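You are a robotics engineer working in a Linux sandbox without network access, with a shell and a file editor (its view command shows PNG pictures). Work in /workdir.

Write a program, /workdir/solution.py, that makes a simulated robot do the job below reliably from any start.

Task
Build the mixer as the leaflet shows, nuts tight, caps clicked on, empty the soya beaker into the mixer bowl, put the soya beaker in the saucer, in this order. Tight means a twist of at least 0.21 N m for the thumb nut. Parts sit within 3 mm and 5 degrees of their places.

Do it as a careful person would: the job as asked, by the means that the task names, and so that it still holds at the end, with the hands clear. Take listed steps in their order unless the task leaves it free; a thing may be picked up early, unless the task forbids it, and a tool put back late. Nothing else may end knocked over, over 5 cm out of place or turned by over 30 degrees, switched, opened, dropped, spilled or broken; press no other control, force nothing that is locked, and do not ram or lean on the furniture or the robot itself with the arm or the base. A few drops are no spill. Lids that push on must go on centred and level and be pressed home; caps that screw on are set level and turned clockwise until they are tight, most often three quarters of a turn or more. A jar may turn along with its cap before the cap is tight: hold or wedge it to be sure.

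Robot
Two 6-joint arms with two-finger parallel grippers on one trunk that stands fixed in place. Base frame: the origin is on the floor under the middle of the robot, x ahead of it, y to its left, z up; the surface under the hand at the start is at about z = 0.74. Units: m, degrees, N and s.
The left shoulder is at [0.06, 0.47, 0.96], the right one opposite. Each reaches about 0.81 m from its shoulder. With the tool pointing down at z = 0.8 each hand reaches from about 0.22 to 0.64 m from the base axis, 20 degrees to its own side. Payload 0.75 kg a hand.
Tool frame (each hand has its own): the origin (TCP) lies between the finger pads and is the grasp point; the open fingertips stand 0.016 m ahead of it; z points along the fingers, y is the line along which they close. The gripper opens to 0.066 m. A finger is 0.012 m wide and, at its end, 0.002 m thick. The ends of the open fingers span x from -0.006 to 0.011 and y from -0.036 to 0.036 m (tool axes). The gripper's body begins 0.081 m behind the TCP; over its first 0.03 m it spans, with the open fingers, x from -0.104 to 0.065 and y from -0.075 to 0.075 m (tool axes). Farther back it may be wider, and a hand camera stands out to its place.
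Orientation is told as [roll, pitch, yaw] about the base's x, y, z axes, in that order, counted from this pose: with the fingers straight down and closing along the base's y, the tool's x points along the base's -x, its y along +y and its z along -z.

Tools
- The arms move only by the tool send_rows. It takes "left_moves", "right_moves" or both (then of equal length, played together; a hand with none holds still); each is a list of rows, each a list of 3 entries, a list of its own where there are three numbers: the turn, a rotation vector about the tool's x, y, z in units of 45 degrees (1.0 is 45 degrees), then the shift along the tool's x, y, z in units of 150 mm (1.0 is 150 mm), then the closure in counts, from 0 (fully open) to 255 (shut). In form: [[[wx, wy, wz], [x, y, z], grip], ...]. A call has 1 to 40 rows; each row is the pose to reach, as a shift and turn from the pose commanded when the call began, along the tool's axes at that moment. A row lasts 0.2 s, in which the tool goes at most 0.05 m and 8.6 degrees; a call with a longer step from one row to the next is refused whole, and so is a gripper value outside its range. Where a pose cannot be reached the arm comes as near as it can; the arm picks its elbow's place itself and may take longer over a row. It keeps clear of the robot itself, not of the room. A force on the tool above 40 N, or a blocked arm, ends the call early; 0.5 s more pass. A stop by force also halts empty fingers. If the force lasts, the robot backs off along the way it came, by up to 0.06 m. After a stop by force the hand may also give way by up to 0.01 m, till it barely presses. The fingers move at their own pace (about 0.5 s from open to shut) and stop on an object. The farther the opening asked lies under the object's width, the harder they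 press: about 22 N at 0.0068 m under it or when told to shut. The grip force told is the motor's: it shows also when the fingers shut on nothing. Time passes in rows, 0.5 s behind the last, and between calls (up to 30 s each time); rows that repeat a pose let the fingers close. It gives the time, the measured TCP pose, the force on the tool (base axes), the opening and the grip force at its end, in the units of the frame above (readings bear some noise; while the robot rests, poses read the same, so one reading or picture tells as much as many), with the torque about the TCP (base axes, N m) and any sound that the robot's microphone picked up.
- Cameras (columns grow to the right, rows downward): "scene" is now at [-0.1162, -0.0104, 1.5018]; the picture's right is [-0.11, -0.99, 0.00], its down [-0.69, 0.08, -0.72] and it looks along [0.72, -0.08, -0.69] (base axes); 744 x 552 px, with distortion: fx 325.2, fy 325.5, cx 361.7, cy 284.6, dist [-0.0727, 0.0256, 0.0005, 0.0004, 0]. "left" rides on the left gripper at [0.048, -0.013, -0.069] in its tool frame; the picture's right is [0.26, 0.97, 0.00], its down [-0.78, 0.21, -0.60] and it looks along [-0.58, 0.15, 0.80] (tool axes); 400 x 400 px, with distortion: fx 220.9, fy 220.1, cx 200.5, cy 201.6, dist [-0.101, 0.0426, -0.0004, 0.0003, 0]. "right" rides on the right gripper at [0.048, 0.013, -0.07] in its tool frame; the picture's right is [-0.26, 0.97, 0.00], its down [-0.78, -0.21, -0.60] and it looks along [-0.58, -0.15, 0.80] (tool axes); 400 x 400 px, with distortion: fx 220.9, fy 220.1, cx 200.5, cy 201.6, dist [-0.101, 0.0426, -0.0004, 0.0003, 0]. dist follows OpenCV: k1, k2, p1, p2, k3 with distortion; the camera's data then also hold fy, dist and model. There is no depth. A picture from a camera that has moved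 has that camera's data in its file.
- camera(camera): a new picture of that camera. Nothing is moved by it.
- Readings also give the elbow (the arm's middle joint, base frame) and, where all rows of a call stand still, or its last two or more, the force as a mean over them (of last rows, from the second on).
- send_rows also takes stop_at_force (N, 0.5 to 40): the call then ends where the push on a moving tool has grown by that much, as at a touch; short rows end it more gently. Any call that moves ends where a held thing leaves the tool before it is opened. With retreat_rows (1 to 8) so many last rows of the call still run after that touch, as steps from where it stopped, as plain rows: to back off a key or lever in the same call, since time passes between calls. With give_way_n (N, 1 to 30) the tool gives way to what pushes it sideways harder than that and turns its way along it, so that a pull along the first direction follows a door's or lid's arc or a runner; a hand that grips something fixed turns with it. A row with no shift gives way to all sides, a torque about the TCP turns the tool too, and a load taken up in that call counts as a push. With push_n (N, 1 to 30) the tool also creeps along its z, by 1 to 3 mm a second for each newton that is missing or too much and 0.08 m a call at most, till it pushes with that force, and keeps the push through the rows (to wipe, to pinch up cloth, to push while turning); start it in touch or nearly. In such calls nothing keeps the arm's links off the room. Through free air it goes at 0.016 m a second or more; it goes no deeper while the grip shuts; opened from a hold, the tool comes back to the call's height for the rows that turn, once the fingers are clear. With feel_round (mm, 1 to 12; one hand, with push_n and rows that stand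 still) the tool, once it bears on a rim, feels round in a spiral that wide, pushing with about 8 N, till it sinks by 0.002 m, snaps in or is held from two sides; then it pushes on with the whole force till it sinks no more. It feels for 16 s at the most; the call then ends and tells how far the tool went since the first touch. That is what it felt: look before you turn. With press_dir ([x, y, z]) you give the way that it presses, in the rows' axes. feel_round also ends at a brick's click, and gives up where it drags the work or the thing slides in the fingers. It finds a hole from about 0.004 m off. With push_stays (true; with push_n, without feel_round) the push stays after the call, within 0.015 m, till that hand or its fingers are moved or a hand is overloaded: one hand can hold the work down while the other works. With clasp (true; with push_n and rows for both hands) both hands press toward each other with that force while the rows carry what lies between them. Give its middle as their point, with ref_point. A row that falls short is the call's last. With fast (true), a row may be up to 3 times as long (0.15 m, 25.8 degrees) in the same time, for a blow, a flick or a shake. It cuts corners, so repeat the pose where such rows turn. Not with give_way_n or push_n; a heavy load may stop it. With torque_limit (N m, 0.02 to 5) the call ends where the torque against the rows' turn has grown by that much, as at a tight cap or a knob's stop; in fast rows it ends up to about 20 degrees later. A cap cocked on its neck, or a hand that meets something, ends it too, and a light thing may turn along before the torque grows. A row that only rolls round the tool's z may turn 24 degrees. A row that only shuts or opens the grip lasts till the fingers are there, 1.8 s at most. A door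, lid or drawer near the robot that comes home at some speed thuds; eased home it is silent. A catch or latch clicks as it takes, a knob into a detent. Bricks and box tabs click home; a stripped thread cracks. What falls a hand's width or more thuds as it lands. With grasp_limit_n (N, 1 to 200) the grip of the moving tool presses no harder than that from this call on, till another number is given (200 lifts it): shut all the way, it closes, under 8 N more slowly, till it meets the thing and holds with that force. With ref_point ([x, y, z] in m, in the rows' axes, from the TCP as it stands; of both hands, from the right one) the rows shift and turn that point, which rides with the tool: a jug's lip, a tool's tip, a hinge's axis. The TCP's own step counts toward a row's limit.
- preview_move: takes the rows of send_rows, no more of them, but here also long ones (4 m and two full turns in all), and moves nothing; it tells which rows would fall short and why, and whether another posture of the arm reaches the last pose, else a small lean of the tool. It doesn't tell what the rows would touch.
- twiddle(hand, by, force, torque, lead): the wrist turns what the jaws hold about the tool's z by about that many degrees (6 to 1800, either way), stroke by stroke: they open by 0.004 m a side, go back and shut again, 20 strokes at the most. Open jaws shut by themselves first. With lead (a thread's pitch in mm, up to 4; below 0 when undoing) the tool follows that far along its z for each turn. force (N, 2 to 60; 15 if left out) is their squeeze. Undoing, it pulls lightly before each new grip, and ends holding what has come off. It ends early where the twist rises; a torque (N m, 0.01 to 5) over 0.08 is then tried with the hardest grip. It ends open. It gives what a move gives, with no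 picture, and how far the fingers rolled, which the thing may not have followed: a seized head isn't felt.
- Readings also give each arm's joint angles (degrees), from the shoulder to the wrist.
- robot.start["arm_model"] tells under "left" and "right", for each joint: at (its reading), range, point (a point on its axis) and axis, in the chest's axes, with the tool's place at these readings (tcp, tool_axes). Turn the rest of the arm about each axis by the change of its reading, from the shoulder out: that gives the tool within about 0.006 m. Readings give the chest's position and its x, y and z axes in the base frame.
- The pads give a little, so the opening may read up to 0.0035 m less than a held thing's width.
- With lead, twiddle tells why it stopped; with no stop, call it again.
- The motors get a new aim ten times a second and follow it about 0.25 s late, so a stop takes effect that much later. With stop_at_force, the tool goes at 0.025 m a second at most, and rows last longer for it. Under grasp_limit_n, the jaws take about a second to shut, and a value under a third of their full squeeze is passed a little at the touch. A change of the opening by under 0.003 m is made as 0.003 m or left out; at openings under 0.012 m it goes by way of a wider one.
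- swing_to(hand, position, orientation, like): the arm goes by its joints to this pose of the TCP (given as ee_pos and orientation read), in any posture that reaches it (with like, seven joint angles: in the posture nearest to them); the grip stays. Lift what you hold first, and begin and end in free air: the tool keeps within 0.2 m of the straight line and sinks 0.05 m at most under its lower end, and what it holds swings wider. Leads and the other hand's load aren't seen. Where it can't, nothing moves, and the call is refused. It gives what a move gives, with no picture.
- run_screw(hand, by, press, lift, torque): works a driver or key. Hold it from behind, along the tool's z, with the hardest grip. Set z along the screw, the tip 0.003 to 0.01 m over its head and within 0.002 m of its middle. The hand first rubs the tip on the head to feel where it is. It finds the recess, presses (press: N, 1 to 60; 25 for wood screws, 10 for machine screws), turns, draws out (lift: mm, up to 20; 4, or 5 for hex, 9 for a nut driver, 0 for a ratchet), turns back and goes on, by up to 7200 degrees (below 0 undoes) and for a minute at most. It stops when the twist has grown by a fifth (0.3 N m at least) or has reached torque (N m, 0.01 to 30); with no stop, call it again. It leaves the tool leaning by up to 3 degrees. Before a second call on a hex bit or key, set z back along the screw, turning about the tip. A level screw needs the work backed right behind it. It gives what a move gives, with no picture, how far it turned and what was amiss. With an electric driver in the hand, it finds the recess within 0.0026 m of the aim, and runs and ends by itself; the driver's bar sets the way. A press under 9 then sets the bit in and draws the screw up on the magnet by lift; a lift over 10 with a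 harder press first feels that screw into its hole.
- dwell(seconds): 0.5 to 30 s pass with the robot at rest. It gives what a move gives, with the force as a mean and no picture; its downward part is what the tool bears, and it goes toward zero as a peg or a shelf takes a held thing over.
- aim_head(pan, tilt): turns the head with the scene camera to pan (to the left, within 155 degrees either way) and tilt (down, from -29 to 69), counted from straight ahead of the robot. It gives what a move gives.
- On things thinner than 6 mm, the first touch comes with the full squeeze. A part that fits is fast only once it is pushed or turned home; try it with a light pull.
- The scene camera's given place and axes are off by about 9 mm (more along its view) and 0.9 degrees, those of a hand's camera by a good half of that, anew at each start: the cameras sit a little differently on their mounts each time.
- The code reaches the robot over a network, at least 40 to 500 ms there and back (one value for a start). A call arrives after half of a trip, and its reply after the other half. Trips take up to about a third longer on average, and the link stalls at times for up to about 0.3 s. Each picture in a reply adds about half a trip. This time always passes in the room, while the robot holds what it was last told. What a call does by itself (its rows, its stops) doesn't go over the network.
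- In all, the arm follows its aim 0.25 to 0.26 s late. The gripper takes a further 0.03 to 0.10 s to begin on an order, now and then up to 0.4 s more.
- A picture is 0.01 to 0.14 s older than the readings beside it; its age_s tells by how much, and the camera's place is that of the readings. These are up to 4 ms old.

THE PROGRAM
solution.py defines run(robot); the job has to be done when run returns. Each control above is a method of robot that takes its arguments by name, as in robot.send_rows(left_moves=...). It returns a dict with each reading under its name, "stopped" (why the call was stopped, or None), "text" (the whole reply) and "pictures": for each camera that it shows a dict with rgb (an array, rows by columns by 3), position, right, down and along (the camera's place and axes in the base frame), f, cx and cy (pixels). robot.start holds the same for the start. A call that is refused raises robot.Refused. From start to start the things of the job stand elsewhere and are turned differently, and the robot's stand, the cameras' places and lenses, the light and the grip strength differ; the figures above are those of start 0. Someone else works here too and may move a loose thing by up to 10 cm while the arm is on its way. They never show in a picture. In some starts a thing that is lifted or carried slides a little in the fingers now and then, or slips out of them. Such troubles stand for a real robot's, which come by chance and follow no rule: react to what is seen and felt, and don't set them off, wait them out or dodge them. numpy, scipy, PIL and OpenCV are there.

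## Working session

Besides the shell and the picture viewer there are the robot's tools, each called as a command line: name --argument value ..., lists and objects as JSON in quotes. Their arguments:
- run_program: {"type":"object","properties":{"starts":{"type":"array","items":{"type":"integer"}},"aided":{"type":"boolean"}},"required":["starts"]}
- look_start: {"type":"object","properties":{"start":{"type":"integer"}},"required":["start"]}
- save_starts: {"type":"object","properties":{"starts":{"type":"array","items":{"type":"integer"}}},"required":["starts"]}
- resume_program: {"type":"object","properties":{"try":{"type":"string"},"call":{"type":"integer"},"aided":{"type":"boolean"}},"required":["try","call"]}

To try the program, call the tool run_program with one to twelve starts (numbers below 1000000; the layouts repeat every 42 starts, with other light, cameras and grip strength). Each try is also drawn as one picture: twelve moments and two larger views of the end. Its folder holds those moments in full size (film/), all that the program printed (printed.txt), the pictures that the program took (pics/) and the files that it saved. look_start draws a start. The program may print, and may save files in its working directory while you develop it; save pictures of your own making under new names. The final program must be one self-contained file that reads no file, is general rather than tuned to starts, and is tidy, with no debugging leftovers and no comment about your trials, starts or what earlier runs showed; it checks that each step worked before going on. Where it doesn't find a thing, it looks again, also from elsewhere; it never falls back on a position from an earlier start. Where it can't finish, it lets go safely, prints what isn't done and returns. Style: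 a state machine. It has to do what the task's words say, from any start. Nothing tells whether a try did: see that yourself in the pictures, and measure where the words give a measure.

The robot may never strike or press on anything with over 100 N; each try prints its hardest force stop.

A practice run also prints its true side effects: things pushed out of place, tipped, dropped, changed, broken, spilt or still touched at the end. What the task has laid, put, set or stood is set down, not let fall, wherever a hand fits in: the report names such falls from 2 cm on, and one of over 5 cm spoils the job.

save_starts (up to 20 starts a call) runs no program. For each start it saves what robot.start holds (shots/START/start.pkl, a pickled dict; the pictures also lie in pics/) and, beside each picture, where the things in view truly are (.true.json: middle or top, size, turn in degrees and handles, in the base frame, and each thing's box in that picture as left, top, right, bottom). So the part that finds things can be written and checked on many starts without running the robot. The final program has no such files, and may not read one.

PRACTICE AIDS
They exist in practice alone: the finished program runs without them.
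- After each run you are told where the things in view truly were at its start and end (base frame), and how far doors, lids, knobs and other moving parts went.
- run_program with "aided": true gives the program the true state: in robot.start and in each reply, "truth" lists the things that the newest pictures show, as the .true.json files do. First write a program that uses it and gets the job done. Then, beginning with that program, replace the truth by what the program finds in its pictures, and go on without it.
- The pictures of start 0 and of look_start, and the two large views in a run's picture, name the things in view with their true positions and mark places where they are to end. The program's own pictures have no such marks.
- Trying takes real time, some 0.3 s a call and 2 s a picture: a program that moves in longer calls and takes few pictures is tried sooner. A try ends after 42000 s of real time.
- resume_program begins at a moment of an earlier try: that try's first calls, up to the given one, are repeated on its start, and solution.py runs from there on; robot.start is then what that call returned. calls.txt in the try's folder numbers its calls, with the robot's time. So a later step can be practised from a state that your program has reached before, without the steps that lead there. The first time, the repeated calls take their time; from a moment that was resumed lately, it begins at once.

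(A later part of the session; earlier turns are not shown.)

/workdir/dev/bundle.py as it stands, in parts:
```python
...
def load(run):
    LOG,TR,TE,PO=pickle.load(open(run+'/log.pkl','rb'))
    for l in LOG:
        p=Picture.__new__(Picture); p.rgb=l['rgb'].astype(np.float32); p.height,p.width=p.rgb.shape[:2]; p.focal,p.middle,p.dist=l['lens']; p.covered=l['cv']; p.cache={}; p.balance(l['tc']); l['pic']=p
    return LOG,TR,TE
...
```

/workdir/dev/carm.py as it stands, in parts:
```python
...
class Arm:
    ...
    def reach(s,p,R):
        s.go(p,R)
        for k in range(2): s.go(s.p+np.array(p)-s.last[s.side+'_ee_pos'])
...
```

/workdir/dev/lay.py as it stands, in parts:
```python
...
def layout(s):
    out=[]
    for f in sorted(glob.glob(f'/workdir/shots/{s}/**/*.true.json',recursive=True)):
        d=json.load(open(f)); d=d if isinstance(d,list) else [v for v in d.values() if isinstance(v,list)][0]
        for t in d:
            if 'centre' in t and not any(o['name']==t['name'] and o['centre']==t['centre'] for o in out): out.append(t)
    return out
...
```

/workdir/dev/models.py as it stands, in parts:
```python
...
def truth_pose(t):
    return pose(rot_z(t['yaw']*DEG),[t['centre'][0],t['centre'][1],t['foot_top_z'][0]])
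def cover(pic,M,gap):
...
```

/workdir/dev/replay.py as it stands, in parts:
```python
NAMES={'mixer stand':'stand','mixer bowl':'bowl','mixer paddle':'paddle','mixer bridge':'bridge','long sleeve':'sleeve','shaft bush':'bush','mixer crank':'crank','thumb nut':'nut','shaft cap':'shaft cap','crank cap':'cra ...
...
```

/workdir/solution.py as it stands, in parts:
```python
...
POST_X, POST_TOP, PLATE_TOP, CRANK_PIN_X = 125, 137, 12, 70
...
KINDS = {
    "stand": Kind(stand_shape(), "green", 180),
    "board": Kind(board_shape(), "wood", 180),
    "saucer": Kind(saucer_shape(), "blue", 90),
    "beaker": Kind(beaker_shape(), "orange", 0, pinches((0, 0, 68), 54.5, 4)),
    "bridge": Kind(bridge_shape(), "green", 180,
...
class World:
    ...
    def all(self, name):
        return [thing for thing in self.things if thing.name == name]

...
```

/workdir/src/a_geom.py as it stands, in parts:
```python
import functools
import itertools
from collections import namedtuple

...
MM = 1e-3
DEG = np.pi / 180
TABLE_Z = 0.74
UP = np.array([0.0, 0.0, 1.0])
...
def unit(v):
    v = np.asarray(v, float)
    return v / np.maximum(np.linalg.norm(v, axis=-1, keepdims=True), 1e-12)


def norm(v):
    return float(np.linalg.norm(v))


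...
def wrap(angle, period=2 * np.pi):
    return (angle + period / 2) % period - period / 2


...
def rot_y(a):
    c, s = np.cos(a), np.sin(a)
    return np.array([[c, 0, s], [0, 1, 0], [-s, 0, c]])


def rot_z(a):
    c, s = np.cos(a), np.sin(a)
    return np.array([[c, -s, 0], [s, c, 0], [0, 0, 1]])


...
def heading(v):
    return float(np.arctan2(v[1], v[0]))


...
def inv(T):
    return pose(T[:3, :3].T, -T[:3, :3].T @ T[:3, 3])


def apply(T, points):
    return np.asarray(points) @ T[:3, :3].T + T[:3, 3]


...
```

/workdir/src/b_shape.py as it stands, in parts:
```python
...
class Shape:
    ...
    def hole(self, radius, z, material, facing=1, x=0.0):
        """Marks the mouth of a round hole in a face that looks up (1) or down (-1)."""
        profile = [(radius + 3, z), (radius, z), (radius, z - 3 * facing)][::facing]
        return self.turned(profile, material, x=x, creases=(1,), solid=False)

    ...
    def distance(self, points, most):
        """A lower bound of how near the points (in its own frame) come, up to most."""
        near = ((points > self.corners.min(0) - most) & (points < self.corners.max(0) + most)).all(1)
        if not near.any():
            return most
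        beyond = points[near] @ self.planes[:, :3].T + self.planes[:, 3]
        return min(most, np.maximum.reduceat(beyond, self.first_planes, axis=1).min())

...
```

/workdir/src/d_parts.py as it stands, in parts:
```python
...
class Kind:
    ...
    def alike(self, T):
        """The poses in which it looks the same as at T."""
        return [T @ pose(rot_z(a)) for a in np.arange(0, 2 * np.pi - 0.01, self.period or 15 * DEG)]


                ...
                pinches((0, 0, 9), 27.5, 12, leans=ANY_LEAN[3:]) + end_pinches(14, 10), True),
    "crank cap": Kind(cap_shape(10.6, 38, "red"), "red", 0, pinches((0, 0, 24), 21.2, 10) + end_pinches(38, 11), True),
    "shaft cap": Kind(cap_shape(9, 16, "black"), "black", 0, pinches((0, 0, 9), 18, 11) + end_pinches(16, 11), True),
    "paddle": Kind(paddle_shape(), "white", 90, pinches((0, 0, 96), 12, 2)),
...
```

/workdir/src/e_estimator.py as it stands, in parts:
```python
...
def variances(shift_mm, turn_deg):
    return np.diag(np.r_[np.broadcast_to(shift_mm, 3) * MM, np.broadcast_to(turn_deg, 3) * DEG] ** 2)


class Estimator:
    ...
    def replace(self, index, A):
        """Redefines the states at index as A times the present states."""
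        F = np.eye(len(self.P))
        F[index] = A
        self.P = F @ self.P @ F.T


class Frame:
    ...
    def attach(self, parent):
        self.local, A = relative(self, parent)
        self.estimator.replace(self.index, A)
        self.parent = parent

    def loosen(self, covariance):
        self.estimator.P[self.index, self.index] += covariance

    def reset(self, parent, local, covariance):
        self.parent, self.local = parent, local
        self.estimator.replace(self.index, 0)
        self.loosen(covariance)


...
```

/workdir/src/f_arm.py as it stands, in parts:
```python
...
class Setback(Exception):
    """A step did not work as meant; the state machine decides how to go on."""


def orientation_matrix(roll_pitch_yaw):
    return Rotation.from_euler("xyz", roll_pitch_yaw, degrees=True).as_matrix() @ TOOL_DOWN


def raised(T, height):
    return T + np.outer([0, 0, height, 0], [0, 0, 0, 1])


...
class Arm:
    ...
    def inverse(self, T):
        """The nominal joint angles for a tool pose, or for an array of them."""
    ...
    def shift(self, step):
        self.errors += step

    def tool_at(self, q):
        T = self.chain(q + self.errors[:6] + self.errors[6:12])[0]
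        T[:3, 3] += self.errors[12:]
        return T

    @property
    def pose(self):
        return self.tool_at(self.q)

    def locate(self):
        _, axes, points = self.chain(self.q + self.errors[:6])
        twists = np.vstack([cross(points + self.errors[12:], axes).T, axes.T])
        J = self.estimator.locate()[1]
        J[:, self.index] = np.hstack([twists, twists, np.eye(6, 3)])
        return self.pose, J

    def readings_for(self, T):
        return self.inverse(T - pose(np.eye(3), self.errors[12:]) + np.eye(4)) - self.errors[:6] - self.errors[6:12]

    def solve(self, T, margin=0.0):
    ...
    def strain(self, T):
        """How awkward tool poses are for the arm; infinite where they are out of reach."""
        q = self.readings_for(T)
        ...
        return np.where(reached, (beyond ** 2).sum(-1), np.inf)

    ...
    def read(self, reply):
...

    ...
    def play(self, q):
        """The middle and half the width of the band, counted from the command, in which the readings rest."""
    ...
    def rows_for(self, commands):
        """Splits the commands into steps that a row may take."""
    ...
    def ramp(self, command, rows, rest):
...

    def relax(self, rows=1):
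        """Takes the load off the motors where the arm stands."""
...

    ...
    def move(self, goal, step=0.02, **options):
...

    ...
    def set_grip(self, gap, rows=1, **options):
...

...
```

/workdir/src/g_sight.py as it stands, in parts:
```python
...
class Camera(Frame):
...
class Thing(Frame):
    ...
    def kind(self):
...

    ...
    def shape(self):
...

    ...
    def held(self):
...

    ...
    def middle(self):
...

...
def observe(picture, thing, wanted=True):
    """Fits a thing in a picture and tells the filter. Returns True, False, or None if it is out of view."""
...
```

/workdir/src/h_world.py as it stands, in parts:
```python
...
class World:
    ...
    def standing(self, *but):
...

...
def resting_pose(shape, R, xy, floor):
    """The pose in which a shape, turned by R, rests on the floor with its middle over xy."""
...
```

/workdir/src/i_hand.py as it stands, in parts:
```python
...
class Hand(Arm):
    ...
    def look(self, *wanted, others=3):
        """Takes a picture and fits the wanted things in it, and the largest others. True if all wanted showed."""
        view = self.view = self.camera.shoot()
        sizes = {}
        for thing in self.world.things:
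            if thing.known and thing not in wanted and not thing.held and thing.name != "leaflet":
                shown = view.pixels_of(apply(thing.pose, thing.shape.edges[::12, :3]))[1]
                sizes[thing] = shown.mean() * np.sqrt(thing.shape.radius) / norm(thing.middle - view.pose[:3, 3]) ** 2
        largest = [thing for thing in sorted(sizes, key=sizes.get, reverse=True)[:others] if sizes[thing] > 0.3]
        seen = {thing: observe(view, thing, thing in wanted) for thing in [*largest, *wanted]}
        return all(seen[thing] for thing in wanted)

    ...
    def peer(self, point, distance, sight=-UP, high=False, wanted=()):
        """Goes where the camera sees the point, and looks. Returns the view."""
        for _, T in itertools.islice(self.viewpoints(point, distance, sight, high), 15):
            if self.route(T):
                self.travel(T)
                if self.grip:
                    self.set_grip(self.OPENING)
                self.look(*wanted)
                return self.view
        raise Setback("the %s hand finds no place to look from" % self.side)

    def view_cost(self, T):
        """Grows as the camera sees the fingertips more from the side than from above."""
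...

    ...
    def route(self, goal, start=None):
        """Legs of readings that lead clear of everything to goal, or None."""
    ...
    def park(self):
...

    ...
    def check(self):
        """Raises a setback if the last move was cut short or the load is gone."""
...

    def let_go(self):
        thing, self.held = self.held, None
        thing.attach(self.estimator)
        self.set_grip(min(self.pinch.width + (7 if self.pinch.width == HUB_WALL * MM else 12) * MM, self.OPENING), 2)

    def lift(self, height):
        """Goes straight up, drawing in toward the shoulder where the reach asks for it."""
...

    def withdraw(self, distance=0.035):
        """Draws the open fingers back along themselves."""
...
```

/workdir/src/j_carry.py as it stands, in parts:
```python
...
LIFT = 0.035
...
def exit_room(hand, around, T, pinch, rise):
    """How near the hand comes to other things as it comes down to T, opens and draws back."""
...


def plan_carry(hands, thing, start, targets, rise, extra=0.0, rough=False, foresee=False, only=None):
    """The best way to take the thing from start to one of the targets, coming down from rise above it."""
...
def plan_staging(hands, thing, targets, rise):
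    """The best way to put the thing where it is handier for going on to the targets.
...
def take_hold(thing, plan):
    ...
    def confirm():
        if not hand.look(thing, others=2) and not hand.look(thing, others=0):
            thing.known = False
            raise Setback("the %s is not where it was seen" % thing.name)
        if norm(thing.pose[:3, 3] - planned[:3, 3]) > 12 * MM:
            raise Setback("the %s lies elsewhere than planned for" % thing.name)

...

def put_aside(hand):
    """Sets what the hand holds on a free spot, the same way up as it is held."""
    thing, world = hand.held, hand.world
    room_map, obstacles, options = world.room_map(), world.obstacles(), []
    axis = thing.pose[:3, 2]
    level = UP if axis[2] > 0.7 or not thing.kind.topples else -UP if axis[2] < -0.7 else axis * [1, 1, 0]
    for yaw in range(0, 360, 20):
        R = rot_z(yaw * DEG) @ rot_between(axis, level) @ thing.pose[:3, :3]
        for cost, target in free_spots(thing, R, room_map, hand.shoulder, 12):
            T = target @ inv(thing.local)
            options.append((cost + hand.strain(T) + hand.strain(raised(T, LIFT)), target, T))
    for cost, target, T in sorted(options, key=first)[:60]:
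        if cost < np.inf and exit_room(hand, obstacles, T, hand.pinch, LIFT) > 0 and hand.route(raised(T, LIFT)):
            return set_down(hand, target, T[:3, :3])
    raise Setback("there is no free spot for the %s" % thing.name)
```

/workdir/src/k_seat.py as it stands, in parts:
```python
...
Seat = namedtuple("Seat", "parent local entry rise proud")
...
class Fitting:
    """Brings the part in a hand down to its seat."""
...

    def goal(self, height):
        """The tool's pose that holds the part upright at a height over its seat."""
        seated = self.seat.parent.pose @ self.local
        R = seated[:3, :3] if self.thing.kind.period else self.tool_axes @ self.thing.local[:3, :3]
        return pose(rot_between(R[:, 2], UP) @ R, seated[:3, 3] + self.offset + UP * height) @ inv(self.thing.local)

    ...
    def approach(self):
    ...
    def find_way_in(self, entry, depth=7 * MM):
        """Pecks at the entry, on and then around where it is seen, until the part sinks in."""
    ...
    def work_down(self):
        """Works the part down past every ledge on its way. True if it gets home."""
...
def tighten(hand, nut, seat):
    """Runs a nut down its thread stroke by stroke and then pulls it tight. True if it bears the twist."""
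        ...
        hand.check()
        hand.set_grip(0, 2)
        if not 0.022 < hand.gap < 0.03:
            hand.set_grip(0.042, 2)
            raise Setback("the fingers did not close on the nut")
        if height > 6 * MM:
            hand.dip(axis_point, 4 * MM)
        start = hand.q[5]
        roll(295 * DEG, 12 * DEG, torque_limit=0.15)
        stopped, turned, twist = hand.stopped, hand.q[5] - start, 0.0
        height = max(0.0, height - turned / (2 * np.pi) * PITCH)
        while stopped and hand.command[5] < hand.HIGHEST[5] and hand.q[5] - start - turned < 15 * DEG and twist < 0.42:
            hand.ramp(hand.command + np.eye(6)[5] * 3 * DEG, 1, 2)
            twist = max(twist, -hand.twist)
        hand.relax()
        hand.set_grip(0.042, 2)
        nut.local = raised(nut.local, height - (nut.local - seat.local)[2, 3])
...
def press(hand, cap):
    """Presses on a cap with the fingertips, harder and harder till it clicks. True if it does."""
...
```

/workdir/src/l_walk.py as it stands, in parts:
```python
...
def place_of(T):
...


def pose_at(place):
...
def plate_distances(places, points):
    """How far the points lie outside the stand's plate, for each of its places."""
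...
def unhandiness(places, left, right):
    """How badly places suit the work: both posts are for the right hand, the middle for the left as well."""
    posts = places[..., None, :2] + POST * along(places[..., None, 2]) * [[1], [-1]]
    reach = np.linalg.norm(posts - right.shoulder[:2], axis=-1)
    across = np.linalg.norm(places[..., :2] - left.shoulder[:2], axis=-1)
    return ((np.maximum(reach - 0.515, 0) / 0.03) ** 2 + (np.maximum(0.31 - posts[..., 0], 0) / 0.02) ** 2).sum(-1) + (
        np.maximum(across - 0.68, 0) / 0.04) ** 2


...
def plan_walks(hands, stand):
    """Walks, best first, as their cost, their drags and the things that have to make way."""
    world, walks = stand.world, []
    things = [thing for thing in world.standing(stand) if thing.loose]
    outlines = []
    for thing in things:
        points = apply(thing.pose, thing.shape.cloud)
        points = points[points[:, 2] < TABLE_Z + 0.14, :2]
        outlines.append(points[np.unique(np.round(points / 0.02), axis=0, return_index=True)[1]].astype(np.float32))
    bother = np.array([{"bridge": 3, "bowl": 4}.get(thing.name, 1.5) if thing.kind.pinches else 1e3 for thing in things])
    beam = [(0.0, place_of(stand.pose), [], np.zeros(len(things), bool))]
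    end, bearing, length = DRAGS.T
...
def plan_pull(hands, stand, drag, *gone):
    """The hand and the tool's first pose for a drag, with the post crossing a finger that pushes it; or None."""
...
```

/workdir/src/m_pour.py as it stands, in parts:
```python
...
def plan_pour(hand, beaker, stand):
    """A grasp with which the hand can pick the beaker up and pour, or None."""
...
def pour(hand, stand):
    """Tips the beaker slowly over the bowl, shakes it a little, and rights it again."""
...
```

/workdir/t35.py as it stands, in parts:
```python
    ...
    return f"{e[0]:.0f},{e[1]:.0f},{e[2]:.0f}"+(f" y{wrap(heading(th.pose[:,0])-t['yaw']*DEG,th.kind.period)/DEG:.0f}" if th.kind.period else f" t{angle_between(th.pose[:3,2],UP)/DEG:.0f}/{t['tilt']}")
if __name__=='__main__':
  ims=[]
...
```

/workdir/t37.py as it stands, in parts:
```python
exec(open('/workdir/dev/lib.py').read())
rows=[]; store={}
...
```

```bash
cd /workdir && cat > src/z_job.py <<'EOF'
# ---------------------------------------------------------------------------
# The job, as a state machine
# ---------------------------------------------------------------------------

# The leaflet's steps: the part, its parent, and in mm its x and z on that and its Seat's three heights.
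LEAFLET = [
    ("bowl", "stand", 0, 14, 6, 6, 1.5),
    ("paddle", "bowl", 0, 4, 16, 16, 1.5),
    ("sleeve", "stand", POST_X, 14, 123, 123, 1.5),
    ("sleeve", "stand", -POST_X, 14, 123, 123, 1.5),
    ("bridge", "stand", 0, 109, 28, 44, 1.5),
    ("bush", "bridge", 0, 0, 42, 42, 1.5),
    ("nut", "stand", POST_X, 119, 18, 18, 9),
    ("nut", "stand", -POST_X, 119, 18, 18, 9),
    ("crank", "paddle", 0, 111, 22, 22, 1.5),
    ("crank cap", "crank", CRANK_PIN_X, 12, 22, 22, 9),
    ("shaft cap", "paddle", 0, 122, 11, 11, 7),
]
SURVEY = {"left": [(0.34, 0.28), (0.58, 0.28), (0.52, 0.04), (0.34, 0.06)],
          "right": [(0.34, -0.52), (0.6, -0.5), (0.62, -0.27), (0.58, -0.05), (0.34, -0.04), (0.36, -0.27)]}
MOST_SETBACKS = 14
MOST_SEARCHES = 4


class Step:
    """One part to fit, and how far that has got."""

    def __init__(self, world, name, parent, x, z, *heights):
        self.name, self.thing, self.seated, self.done = name, None, False, False
        self.seat = Seat(world[parent], pose(p=(x * MM, 0, z * MM)), *np.array(heights) * MM)

    @property
    def miss(self):
        return (self.thing.local - self.seat.local)[:3, 3]

    def undo(self):
        self.thing, self.seated, self.done = None, False, False


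class Job:
    """Each state is a method that returns the next one."""

    def __init__(self, robot):
        self.robot, self.world = robot, World()
        self.hands = self.left, self.right = [Hand(robot, self.world, side) for side in ("left", "right")]
        self.left.other, self.right.other = self.right, self.left
        self.stand, self.beaker, self.saucer = (self.world[name] for name in ("stand", "beaker", "saucer"))
        self.steps = [Step(self.world, *entry) for entry in LEAFLET]
        self.building_place, self.plan = None, None
        self.stand_placed = self.room_made = self.emptied = self.beaker_placed = self.inspected = False
        self.setbacks, self.surveys, self.searches, self.stagings = Counter(), 0, Counter(), Counter()

    def run(self):
        state = self.wake
        while state:
            try:
                state = state()
            except (Setback, self.robot.Refused) as setback:
                print("Setback:", setback)
                self.setbacks[self.left_to_do()[:1]] += 1
                state = self.recover if self.setbacks[self.left_to_do()[:1]] < MOST_SETBACKS else self.give_up

    # What is known

    @property
    def step(self):
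        return next((step for step in self.steps if not step.done), None)

    @property
    def lost(self):
        return [thing for thing in self.world.things if thing.loose and (not thing.known or thing.missed > 1)
                and self.searches[thing] < MOST_SEARCHES]

    def left_to_do(self):
        return tuple(["fit the " + step.name for step in self.steps if not step.done] +
                     ["empty the beaker"] * (not self.emptied) + ["put the beaker in the saucer"] * (not self.beaker_placed))

    def nearest_hand(self, point):
        return self.left if point[1] > 0.04 else self.right

    def destination(self, thing):
        """Where a thing is to go once the stand is at the building place."""
        step = next((step for step in self.steps if step.name == thing.name and not step.thing), None)
        if thing is self.stand:
            return self.building_place
        if thing is self.beaker:
            return raised(self.building_place, 0.12)
        return self.destination(step.seat.parent) @ step.seat.local if step else thing.pose

    def targets(self, step):
        """The poses that will do for a step's part. The crank is to lie along the bridge."""
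        seated = step.seat.parent.pose @ step.seat.local
        if step.name != "crank":
            return KINDS[step.name].alike(seated)
        return [T for T in KINDS["paddle"].alike(seated) if abs(T[:3, 0] @ self.stand.pose[:3, 0]) > 0.7]

    # States

    def wake(self):
        for hand in self.hands:
            hand.wake()
        return self.survey

    def choose(self):
        step = self.step
        if self.lost:
            return self.seek
        if not all(thing.known for thing in self.world.things if thing.name not in ("board", "leaflet")
                   if thing.name in (step and step.name, "stand") or not step):
            return self.give_up
        if not self.stand_placed:
            return self.walk_stand
        if not self.room_made:
            return self.make_room
        if step:
            return self.fetch if not step.seated else self.tighten_nut if step.name == "nut" else self.press_cap
        if not self.emptied:
            return self.empty_beaker
        return self.place_beaker if not self.beaker_placed else self.inspect if not self.inspected else self.finish

    def survey(self):
        """Looks over the whole table, from other places each time, and finds what isn't known."""
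        views, shift = [], rot_z(2.4 * self.surveys)[:, 0] * 0.05 * bool(self.surveys)
        self.surveys += 1
        for hand in sorted(self.hands, key=lambda hand: hand.parked):
            for xy in SURVEY[hand.side]:
                with contextlib.suppress(NoViewpoint):
                    views.append(hand.peer(np.r_[xy, TABLE_Z] + shift, 0.36, unit(6 * shift - UP), high=True))
        for thing in self.lost:
            if thing.name == "bowl" and self.surveys == 1:
                measure_table(self.world, views)
            self.searches[thing] = 0 if find(thing, views) else self.searches[thing] + 1
        return self.choose

    def seek(self):
        """Looks for a lost thing round about where it was; after that, everywhere."""
        thing = self.lost[0]
        if self.searches[thing]:
            return self.survey
        self.searches[thing], thing.known, views = 1, False, []
        point = np.r_[thing.middle[:2], TABLE_Z]
        for offset in ((0, 0, 0), (-0.05, 0.06, 0), (-0.05, -0.06, 0)):
            with contextlib.suppress(NoViewpoint):
                views.append(self.nearest_hand(point).peer(point + offset, 0.32, high=True))
        if views and find(thing, views, 0.65):
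            self.searches[thing] = 0
        return self.choose

    def walk_stand(self):
        """Clears the stand's way and drags it on by one pull, till it stands well for the work."""
        self.building_place = self.stand.pose
        self.world.reserved = [(MIXER, self.building_place)]
        awkward = unhandiness(place_of(self.stand.pose), *self.hands)
        if awkward < 1:
            self.stand_placed = True
            return self.choose
        for _, drags, in_the_way in plan_walks(self.hands, self.stand):
            pulling = plan_pull(self.hands, self.stand, drags[0], *in_the_way)
            if pulling:
                break
        else:
            raise Setback("the stand can't be drawn nearer")
        self.building_place = pose_at(drags[-1].places[-1])
        self.world.reserved = [(MIXER, self.building_place)] + [
            (self.stand.shape, pose_at(place)) for drag in drags for place in drag.places[::2]]
        if in_the_way:
            self.stage_any(in_the_way)
        else:
            hand, grasp = pulling
            pull(hand, self.stand, drags[0], grasp)
            hand.look(self.stand)
            hand.peer(self.stand.middle, 0.3, wanted=[self.stand])
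        return self.choose

    def make_room(self):
        """Moves away the parts that the finished mixer would put out of reach."""
        for thing in self.world.standing():
            near = plate_distances(place_of(self.stand.pose), thing.middle[None, :2])[0] < 0.14 + thing.shape.radius
            if near and thing.kind.pinches and thing.name not in ("bowl", "paddle") and self.stagings[thing] < 2:
                self.examine(thing)
                if not plan_carry(self.hands, thing, thing.pose, thing.kind.alike(self.destination(thing)), LIFT, foresee=True):
                    with contextlib.suppress(NoWay):
                        self.stage_any([thing])
                        return self.choose
        self.room_made = True
        return self.choose

    def fetch(self):
        """Picks up the next part, or first moves it to where that is easier."""
        step, plans = self.step, []
        things = [step.thing] if step.thing else [thing for thing in self.world.all(step.name) if thing.loose]
        thing = min(things, key=lambda thing: (self.stagings[thing], norm(thing.middle - self.right.shoulder)))
        self.examine(thing)
        targets, rise = self.targets(step), step.seat.rise + 0.02
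        plan = plan_carry(self.hands, thing, thing.pose, targets, rise)
        if thing.loose and (not plan or plan.cost > 6 and self.stagings[thing] < 2):
            staging = plan_staging(self.hands, thing, targets, rise)
            if staging and (not plan or staging.cost + 2.5 < plan.cost):
                self.stage(thing, staging)
                return self.choose
        if not plan:
            self.clear_round(thing)
            return self.choose
        self.plan, step.thing = plan, None
        (pick_up if thing.loose else take_hold)(thing, plan)
        return self.fit

    def fit(self):
        """Brings the held part down to its seat and lets it go there."""
        step, hand = self.step, self.plan.hand
        fitting = Fitting(hand, step.seat, self.plan)
        if not fitting.engaged:
            fitting.approach()
            if not fitting.find_way_in(step.seat.entry):
                raise Setback("the %s does not find its way in" % step.name)
        fitting.work_down()
        if step.name == "crank":
            fitting.turn_along(self.stand)
        step.thing = hand.held
        fitting.let_go()
        return self.check_seat

    def check_seat(self):
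        """Makes sure by eye that the part sits where it belongs."""
        step = self.step
        if not self.shows(step.thing):
            step.thing.attach(self.world.estimator)
            step.thing.known = False
            step.undo()
            raise Setback("the %s does not show in its place" % step.name)
        if step.miss[2] > step.seat.proud + 1.5 * MM or norm(step.miss[:2]) > 4 * MM:
            raise Setback("the %s is not home" % step.name)
        step.seated, step.done = True, step.seat.proud < 3 * MM
        return self.choose

    def tighten_nut(self):
        step = self.step
        step.seated = step.done = tighten(self.right, step.thing, step.seat)
        if not step.done:
            raise Setback("the nut did not get tight")
        return self.choose

    def press_cap(self):
        step = self.step
        step.done = press(self.right, step.thing) or step.miss[2] < 0.7 * MM
        if not step.done:
            raise Setback("the %s did not click" % step.name)
        return self.choose

    def empty_beaker(self):
        self.beaker_placed = False
        self.plan = plan_pour(self.left, self.beaker, self.stand)
        if not self.plan:
            self.stage_any([self.beaker])
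            return self.choose
        pick_up(self.beaker, self.plan)
        pour(self.left, self.stand)
        self.emptied = True
        return self.place_beaker

    def place_beaker(self):
        """Stands the beaker in the saucer, and looks into it."""
        beaker, hand = self.beaker, self.left
        targets = beaker.kind.alike(raised(self.saucer.pose, 3 * MM))
        if not beaker.held:
            plan = plan_carry([hand], beaker, beaker.pose, targets, LIFT)
            if not plan:
                self.clear_round(beaker)
                return self.choose
            pick_up(beaker, plan)
        set_down(hand, *easiest_target(hand, targets, self.saucer), self.saucer)
        view = hand.peer(apply(beaker.pose, UP * 0.085), 0.17, wanted=[beaker, self.saucer])
        if beaker.missed or norm((beaker.pose - self.saucer.pose)[:2, 3]) > 0.015:
            raise Setback("the beaker does not stand in the saucer")
        self.beaker_placed, self.emptied = True, not shows_beans(view, beaker)
        if not self.emptied:
            raise Setback("there are still beans in the beaker")
        return self.choose

    def inspect(self):
        """A last look at the whole mixer."""
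        self.inspected = True
        for step in self.steps:
            if not self.shows(step.thing) or norm(step.miss) > 3 * MM:
                print("In doubt: the %s may not sit as it should" % step.name)
        return self.choose

    def recover(self):
        """Gets the hands free and empty again."""
        for hand in self.hands:
            if not hand.parked:
                hand.relax()
                if hand.held:
                    self.unload(hand)
                else:
                    hand.set_grip(max(hand.gap, 0.02), 2)
                    hand.withdraw()
        return self.choose

    def give_up(self):
        for hand in self.hands:
            with contextlib.suppress(Setback, self.robot.Refused):
                if hand.held:
                    self.unload(hand)
        return self.finish()

    def finish(self):
        for hand in self.hands:
            with contextlib.suppress(Setback, self.robot.Refused):
                hand.park()
        print("Not done: " + ", ".join(self.left_to_do()) if self.left_to_do() else "The job is done.")

    # Actions that several states share

    def examine(self, thing):
        """Looks from close by at a thing that may have toppled, from above and toward one of its ends."""
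        if thing.kind.topples and thing.loose and not thing.examined and (thing.name != "sleeve" or thing.pose[2, 2] < 0.9):
            hand = self.nearest_hand(thing.middle)
            outward = unit((thing.middle - hand.shoulder) * [1, 1, 0])
            axis = thing.pose[:3, 2] * np.sign(thing.pose[:3, 2] @ outward) if abs(thing.pose[2, 2]) < 0.5 else outward
            thing.known = False
            views = [hand.peer(thing.middle, 0.135 + thing.shape.radius, sight) for sight in (-UP, unit(axis - UP))]
            if not make_out(thing, views):
                raise Setback("the %s is not where it was seen" % thing.name)

    def shows(self, thing):
        """Looks at a part on the mixer from up to three sides. True as soon as it shows."""
        hand = self.nearest_hand(thing.middle)
        outward = unit((thing.middle - hand.shoulder) * [1, 1, 0])
        for turn in (0, 50, -50):
            with contextlib.suppress(NoViewpoint):
                hand.peer(thing.middle, 0.14 + thing.shape.radius, unit(rot_z(turn * DEG) @ outward - 0.8 * UP))
                if hand.look(thing.parent, thing) or hand.seen[thing]:
                    return True
        return False

    def stage(self, thing, plan):
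        self.stagings[thing] += 1
        if self.stagings[thing] > 6:
            raise Setback("the %s has been moved about in vain" % thing.name)
        pick_up(thing, plan)
        set_down(plan.hand, plan.target, (plan.target @ plan.grasp.held)[:3, :3])

    def stage_any(self, things):
        """Moves the first of the things that can be taken to a handier place."""
        for thing in things:
            self.examine(thing)
            plan = plan_staging(self.hands, thing, thing.kind.alike(self.destination(thing)), LIFT)
            if plan:
                return self.stage(thing, plan)
        raise NoWay("the %s can't be moved" % things[0].name)

    def clear_round(self, thing):
        """Moves a neighbour away from a thing that the fingers can't get at."""
        back = inv(thing.pose)
        gaps = {other: thing.shape.distance(apply(back @ other.pose, other.shape.cloud), 0.15)
                for other in self.world.standing(thing) if other.loose and other.kind.pinches}
        near = sorted((other for other in gaps if gaps[other] < 0.15), key=lambda other: gaps[other] + 0.03 * self.stagings[other])
        if not near:
            raise NoWay("the %s can't be taken" % thing.name)
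        self.world.reserved.append((thing.shape, thing.pose))
        self.stage_any(near)

    def unload(self, hand):
        """Lifts what a hand holds clear of the mixer and sets it on the table."""
        thing = hand.held
        over_mixer = plate_distances(place_of(self.stand.pose), thing.middle[None, :2])[0] == 0
        hand.lift(max(TABLE_Z + 0.16 - thing.pose[2, 3], 0.01) if over_mixer else 0.02)
        hand.check()
        hand.look(thing)
        put_aside(hand)


def run(robot):
    Job(robot).run()
EOF
python - <<'EOF'
import re
def sub(f,a,b,n=1):
    s=open(f).read(); assert a in s,(f,a); open(f,'w').write(s.replace(a,b) if n==0 else s.replace(a,b,n))
sub('src/a_geom.py','import functools\n','import contextlib\nimport functools\n')
sub('src/a_geom.py','from collections import namedtuple','from collections import Counter, namedtuple')
sub('src/f_arm.py','''decides how to go on."""
''','''decides how to go on."""


class NoViewpoint(Setback):
    """There is no place from which to look at something."""


class NoWay(Setback):
    """No way was found to take or move a thing."""
''')
sub('src/i_hand.py','raise Setback("the %s hand finds no place to look from"','raise NoViewpoint("the %s hand finds no place to look from"')
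sub('src/i_hand.py','''        seen = {thing: observe(view, thing, thing in wanted) for thing in [*largest, *wanted]}
        return all(seen[thing] for thing in wanted)''','''        self.seen = {thing: observe(view, thing, thing in wanted) for thing in [*largest, *wanted]}
        return all(self.seen[thing] for thing in wanted)''')
sub('src/k_seat.py','''    def goal(self, height):''','''    @property
    def engaged(self):
        """Whether the part is already on its pin or in its hole."""
        off = (self.thing.pose - self.seat.parent.pose @ self.local)[:3, 3]
        return norm(off[:2]) < 4 * MM and off[2] < self.seat.entry - 3 * MM

    def goal(self, height):''')
sub('src/k_seat.py','''    def let_go(self):''','''    def turn_along(self, stand):
        """Turns the part, and the shaft with it, till it lies along the stand."""
        self.look()
        turn = wrap(heading(stand.pose[:, 0]) - heading(self.thing.pose[:, 0]), np.pi)
        if abs(turn) > 1.5 * DEG:
            self.seat.parent.local = self.seat.parent.local @ pose(rot_z(turn))
            self.seat.parent.loosen(variances(0, [0, 0, 3]))
            self.hand.move(self.hand.pose @ self.thing.local @ pose(rot_z(turn)) @ inv(self.thing.local), contact=True)

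    def let_go(self):''')
sub('src/j_carry.py','''def put_aside(hand):''','''def easiest_target(hand, targets, support):
    """Of the poses in which the held thing may be set on a support, the one that suits the arm best, and the tool's axes."""
    obstacles = hand.world.obstacles(support)
    tools = np.array(targets) @ inv(hand.held.local)
    costs = hand.strain(tools) + hand.strain(raised(tools, LIFT)) + hand.view_cost(tools)
    for k in np.argsort(costs)[:np.isfinite(costs).sum()]:
        if exit_room(hand, obstacles, tools[k], hand.pinch, LIFT) > 0 and hand.route(raised(tools[k], LIFT)):
            return targets[k], tools[k][:3, :3]
    raise NoWay("the %s can't be set down as it is held" % hand.held.name)


def put_aside(hand):''')
EOF
cat > dev/dry.py <<'EOF'
"""dry run of the planning on true layouts: python dev/dry.py starts..."""
exec(open('/workdir/dev/lib.py').read())
import traceback
def true_pose(t,cap_turn=-np.pi/2):
    k=KINDS[NAMES[t['name']]]; R=rot_z(t['yaw']*DEG)
    if t['tilt']>60: R=rot_z(t['yaw']*DEG+cap_turn)@rot_y(round(t['tilt']/90)*90*DEG)
    return resting_pose(k.shape,R,np.array(t['centre'][:2]),t['foot_top_z'][0])
LOG=[]
def fake_send(self,commands,**o):
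    self.rows=getattr(self,'rows',0)+len(self.rows_for(commands))+3
    self.command=commands[-1].copy(); self.q=self.command+self.play(self.command)[0]; self.stopped=None
    self.gap=self.OPENING*(1-self.grip/255)
    if self.grip==255: self.gap=self.closing
    if 'torque_limit' in o: self.stopped='torque'; self.q[5]-=1; self.command[5]-=1
    self.twist=-.45; self.heard+='click'; return {}
Arm.send=fake_send
Arm.learn_play=lambda *a:None
def fake_wake(self):
    self.q=self.inverse(self.home); self.command=self.q.copy(); self.camera=CAM[self.side]; self.closing=.026
Hand.wake=fake_wake
def fake_look(self,*w,**k):
    self.view=None; self.seen={t:True for t in w}; self.looks=getattr(self,'looks',0)+1; return True
Hand.look=fake_look
_take=Hand.take
def take(self,thing,grasp):
    self.closing=grasp.pinch.width; _take(self,thing,grasp)
Hand.take=take
_lg=Hand.let_go
def lg(self): _lg(self); self.closing=.026
Hand.let_go=lg
_pull=pull
def pull(hand,stand,drag,grasp):
    hand.closing=.008; _pull(hand,stand,drag,grasp); hand.closing=.026; LOG.append('pull%s%d'%(hand.side[0],norm(drag.way)*1e3))
Arm.bear=lambda self,q,f,p:self.ramp(q-self.play(q)[0],2,2)
_dip=Arm.dip
Arm.dip=lambda self,point,depth:_dip(self,point,min(depth,.006))
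def fwi(self,entry,depth=0): self.hand.move(self.goal(entry)); return True
def wd(self): self.hand.move(self.goal(0 if self.seat.proud<.003 else .006)); return True
Fitting.find_way_in=fwi; Fitting.work_down=wd
def make_out(thing,views): thing.known=thing.examined=True; return True
def shows_beans(*a): return False
def measure_table(*a): pass
def find(thing,views,enough=0):
    T=TRUE.get(thing)
    if T is None: return False
    thing.reset(thing.estimator,T,variances(1,1)); thing.known=True; return True
_pick=pick_up
def pick_up(thing,plan):
    LOG.append('%s:%s%.1f'%(thing.name.replace(' ','_'),plan.hand.side[0],plan.cost)); _pick(thing,plan)
_sd=set_down
def set_down(hand,target,*a):
    LOG[-1]+='>(%d,%d)'%tuple(target[:2,3]*1e3); _sd(hand,target,*a)
def draw(job):
    im=np.full((390,660,3),255,np.uint8); px=lambda p:np.round(np.c_[(.54-p[:,1])*500,(.92-p[:,0])*500]).astype(np.int32)
    for t in job.world.standing():
        for c in [t.shape.cloud]: cv2.polylines(im,[cv2.convexHull(px(apply(t.pose,c)))],True,(0,0,0))
    return im
def dry(s):
    global CAM,TRUE
    st=pickle.load(open(f'/workdir/shots/{s}/start.pkl','rb'))
    class Rb:
        start=st
        class Refused(Exception): pass
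        def camera(s,camera): return st
    job=Job(Rb()); W=job.world; CAM={h.side:Camera(h) for h in job.hands}; TRUE={}; LOG.clear()
    L=layout(s)
    for t in L:
        if t['name'] in NAMES:
            c=[x for x in W.all(NAMES[t['name']]) if x not in TRUE]
            if c: TRUE[c[0]]=true_pose(t)
    S=TRUE[W['stand']]; TRUE[W['leaflet']]=pose(p=[np.clip(S[0,3]+.26,.75,.86),-.05,TABLE_Z])
    if W['board'] not in TRUE:
        a,b=[TRUE[x][:3,3] for x in W.all('sleeve')]; TRUE[W['board']]=pose(rot_z(np.pi/2),[(a[0]+b[0])/2-.02,(a[1]+b[1])/2-.05,TABLE_Z])
    for x in W.things:
        if x not in TRUE: print('   missing',x.name); TRUE[x]=pose(p=[.55,-.55,TABLE_Z])
    W.table[0]=[min(.29,min(apply(T,x.shape.corners)[:,0].min() for x,T in TRUE.items())-.02),min(-.64,min(T[1,3] for T in TRUE.values())-.05)]; W.wall=W.table[0,1]-.033
    t0=time.process_time()
    try: job.run()
    except Exception: traceback.print_exc(file=sys.stdout)
    print(s,'t%.0f'%(time.process_time()-t0),'rows',sum(h.rows for h in job.hands),'stand',np.round(place_of(S)*[1e3,1e3,57.3]),np.round(place_of(job.stand.pose)*[1e3,1e3,57.3]),' '.join(LOG),flush=True)
    return job
if __name__=='__main__':
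    for s in sys.argv[1:]: job=dry(int(s))
EOF
timeout 550 python dev/dry.py 0 1
```

```text
(no output)
```

```bash
cd /workdir; ls -la src/z_job.py dev/dry.py; grep -c "NoViewpoint" src/f_arm.py src/i_hand.py src/z_job.py; grep -n "def engaged\|def turn_along\|def easiest_target" src/*.py; head -8 src/a_geom.py; ps aux | grep dry.py | head
```

```text
-rw-r--r-- 1 agent agent  4146 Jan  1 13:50 dev/dry.py
-rw-r--r-- 1 agent agent 16755 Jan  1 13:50 src/z_job.py
src/f_arm.py:1
src/i_hand.py:1
src/z_job.py:3
src/j_carry.py:191:def easiest_target(hand, targets, support):
src/k_seat.py:33:    def engaged(self):
src/k_seat.py:118:    def turn_along(self, stand):
import contextlib
import functools
import itertools
from collections import Counter, namedtuple

import cv2
import numpy as np
from scipy.spatial import ConvexHull
agent     7960  0.0  0.0   4320  2632 ?        S    14:11   0:00 grep dry.py
```

```bash
cd /workdir && cat > /tmp/t.py <<'EOF'
import faulthandler,sys
faulthandler.dump_traceback_later(60,exit=True)
sys.argv=['x']
exec(open('/workdir/dev/dry.py').read().split("if __name__")[0])
class L(list):
    def append(s,x): print(round(time.process_time()),x,flush=True); list.append(s,x)
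LOG=L()
dry(0)
EOF
timeout 100 python /tmp/t.py 2>&1 | tail -40
```

```text
3 bridge:r1.2
7 shaft_cap:r0.4
9 pulll100
11 pulll25
14 pulll140
16 paddle:r0.6
18 pullr25
21 pullr25
23 pullr25
25 pullr25
27 pullr25
29 pullr25
31 pullr25
33 pullr25
35 pullr25
37 pullr25
39 pullr25
41 pullr25
43 pullr25
45 pullr25
47 pullr25
49 pullr25
51 pullr25
53 pullr25
55 pullr25
57 pullr25
59 pullr25
Timeout (0:01:00)!
Thread 0x00007f8bd96c0780 (most recent call first):
  File "/workdir/src/l_walk.py", line 39 in plate_distances
  File "/workdir/src/l_walk.py", line 85 in plan_walks
  File "/workdir/src/z_job.py", line 157 in walk_stand
  File "/workdir/src/z_job.py", line 57 in run
  File "<string>", line 78 in dry
  File "/tmp/t.py", line 8 in <module>
```

```bash
cd /workdir && cat > dev/ed.py <<'EOF'
def sub(f,a,b,n=1):
    f='/workdir/'+(f if '/' in f else [x for x in __import__('glob').glob('src/'+f+'*')][0])
    s=open(f).read(); assert a in s,(f,a); assert n!=1 or s.count(a)==1,(f,a,s.count(a)); open(f,'w').write(s.replace(a,b))
EOF
python - <<'EOF'
exec(open('dev/ed.py').read())
sub('l_walk','''    return ((np.maximum(reach - 0.515, 0) / 0.03) ** 2 + (np.maximum(0.31 - posts[..., 0], 0) / 0.02) ** 2).sum(-1) + (
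        np.maximum(across - 0.68, 0) / 0.04) ** 2
''','''    excess = [(reach - 0.515) / 0.03, (reach - 0.54) / 0.008, (0.31 - posts[..., 0]) / 0.02, (across[..., None] - 0.68) / 0.04]
    return sum((np.maximum(term, 0) ** 2).sum(-1) for term in excess)
''')
sub('l_walk','''    world, walks = stand.world, []
''','''    world, walks = stand.world, [(unhandiness(place_of(stand.pose), *hands), [], [])]
''')
sub('z_job','''        awkward = unhandiness(place_of(self.stand.pose), *self.hands)
        if awkward < 1:
            self.stand_placed = True
            return self.choose
        for _, drags, in_the_way in plan_walks(self.hands, self.stand):
            pulling''','''        self.stagings[self.stand] += 1
        for _, drags, in_the_way in plan_walks(self.hands, self.stand):
            if not drags or self.stagings[self.stand] > 25:
                self.stand_placed = True
                return self.choose
            pulling''')
EOF
cat > t40.py <<'EOF'
import sys
A=sys.argv[1:]; sys.argv=['x']
exec(open('/workdir/dev/dry.py').read().split("if __name__")[0])
IM=[]
_pw=plan_walks
def plan_walks(hands,stand):
    w=_pw(hands,stand); c,d,th=w[0]
    print('  walk %.1f now %.1f'%(c,unhandiness(place_of(stand.pose),*hands)),[(int(x.end),np.round(x.way*1e3).astype(int).tolist()) for x in d],[t.name for t in th],d and np.round(d[-1].places[-1]*[1e3,1e3,57.3]),flush=True)
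    class J: world=stand.world
    im=draw(J); px=lambda p:np.round(np.c_[(.54-p[:,1])*500,(.92-p[:,0])*500]).astype(np.int32)
    for x in d: cv2.polylines(im,[cv2.convexHull(px(apply(pose_at(x.places[-1]),stand.shape.cloud)))],True,(0,0,255))
    IM.append(im); return w
for s in A: dry(int(s))
while len(IM)%3: IM.append(IM[-1]*0)
cv2.imwrite('v/a.png',cv2.resize(np.vstack([np.hstack(IM[i:i+3]) for i in range(0,len(IM),3)]),None,fx=.7,fy=.7,interpolation=cv2.INTER_AREA))
EOF
timeout 300 python t40.py 0
```

```text
  walk 13.0 now 995.7 [(-1, [-135, -36]), (-1, [-71, -71]), (1, [-18, -18]), (-1, [-13, -22])] ['bridge', 'shaft cap', 'paddle'] [ 452. -124.  -51.]
  walk 10.0 now 995.7 [(-1, [-135, -36]), (-1, [-71, -71]), (1, [-18, -18]), (-1, [-13, -22])] ['shaft cap', 'paddle'] [ 452. -124.  -51.]
  walk 8.5 now 995.7 [(-1, [-135, -36]), (-1, [-71, -71]), (1, [-18, -18]), (-1, [-13, -22])] ['paddle'] [ 452. -124.  -51.]
  walk 6.9 now 995.7 [(1, [26, -97]), (-1, [-135, -36]), (-1, [-68, -18])] [] [ 455. -130.  -47.]
  walk 5.1 now 469.1 [(-1, [-68, -18]), (-1, [-135, -36])] [] [ 455. -130.  -47.]
  walk 3.4 now 191.8 [(-1, [-135, -36])] [] [ 455. -130.  -47.]
  walk 1.9 now 1.9 [] [] []
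Setback: the nut did not get tight
Setback: the nut did not get tight
Setback: the nut did not get tight
Setback: the nut did not get tight
Setback: the nut did not get tight
Setback: the nut did not get tight
Setback: the nut did not get tight
Setback: the nut did not get tight
Setback: the nut did not get tight
Setback: the nut did not get tight
Setback: the nut did not get tight
Setback: the nut did not get tight
Setback: the nut did not get tight
Setback: the nut did not get tight
Not done: fit the nut, fit the nut, fit the crank, fit the crank cap, fit the shaft cap, empty the beaker, put the beaker in the saucer
0 t26 rows 6417 stand [ 556.  -17. -105.] [ 455. -130.  -47.] bridge:r1.2>(596,-516) shaft_cap:r0.5>(500,-492) paddle:r1.2>(536,-348) pullr100 pulll70 pullr140 crank:r1.3>(604,-423) bowl:l1.0 paddle:r0.0 sleeve:r0.0 sleeve:r0.0 bridge:r0.3 bush:r0.3 nut:r0.6
```

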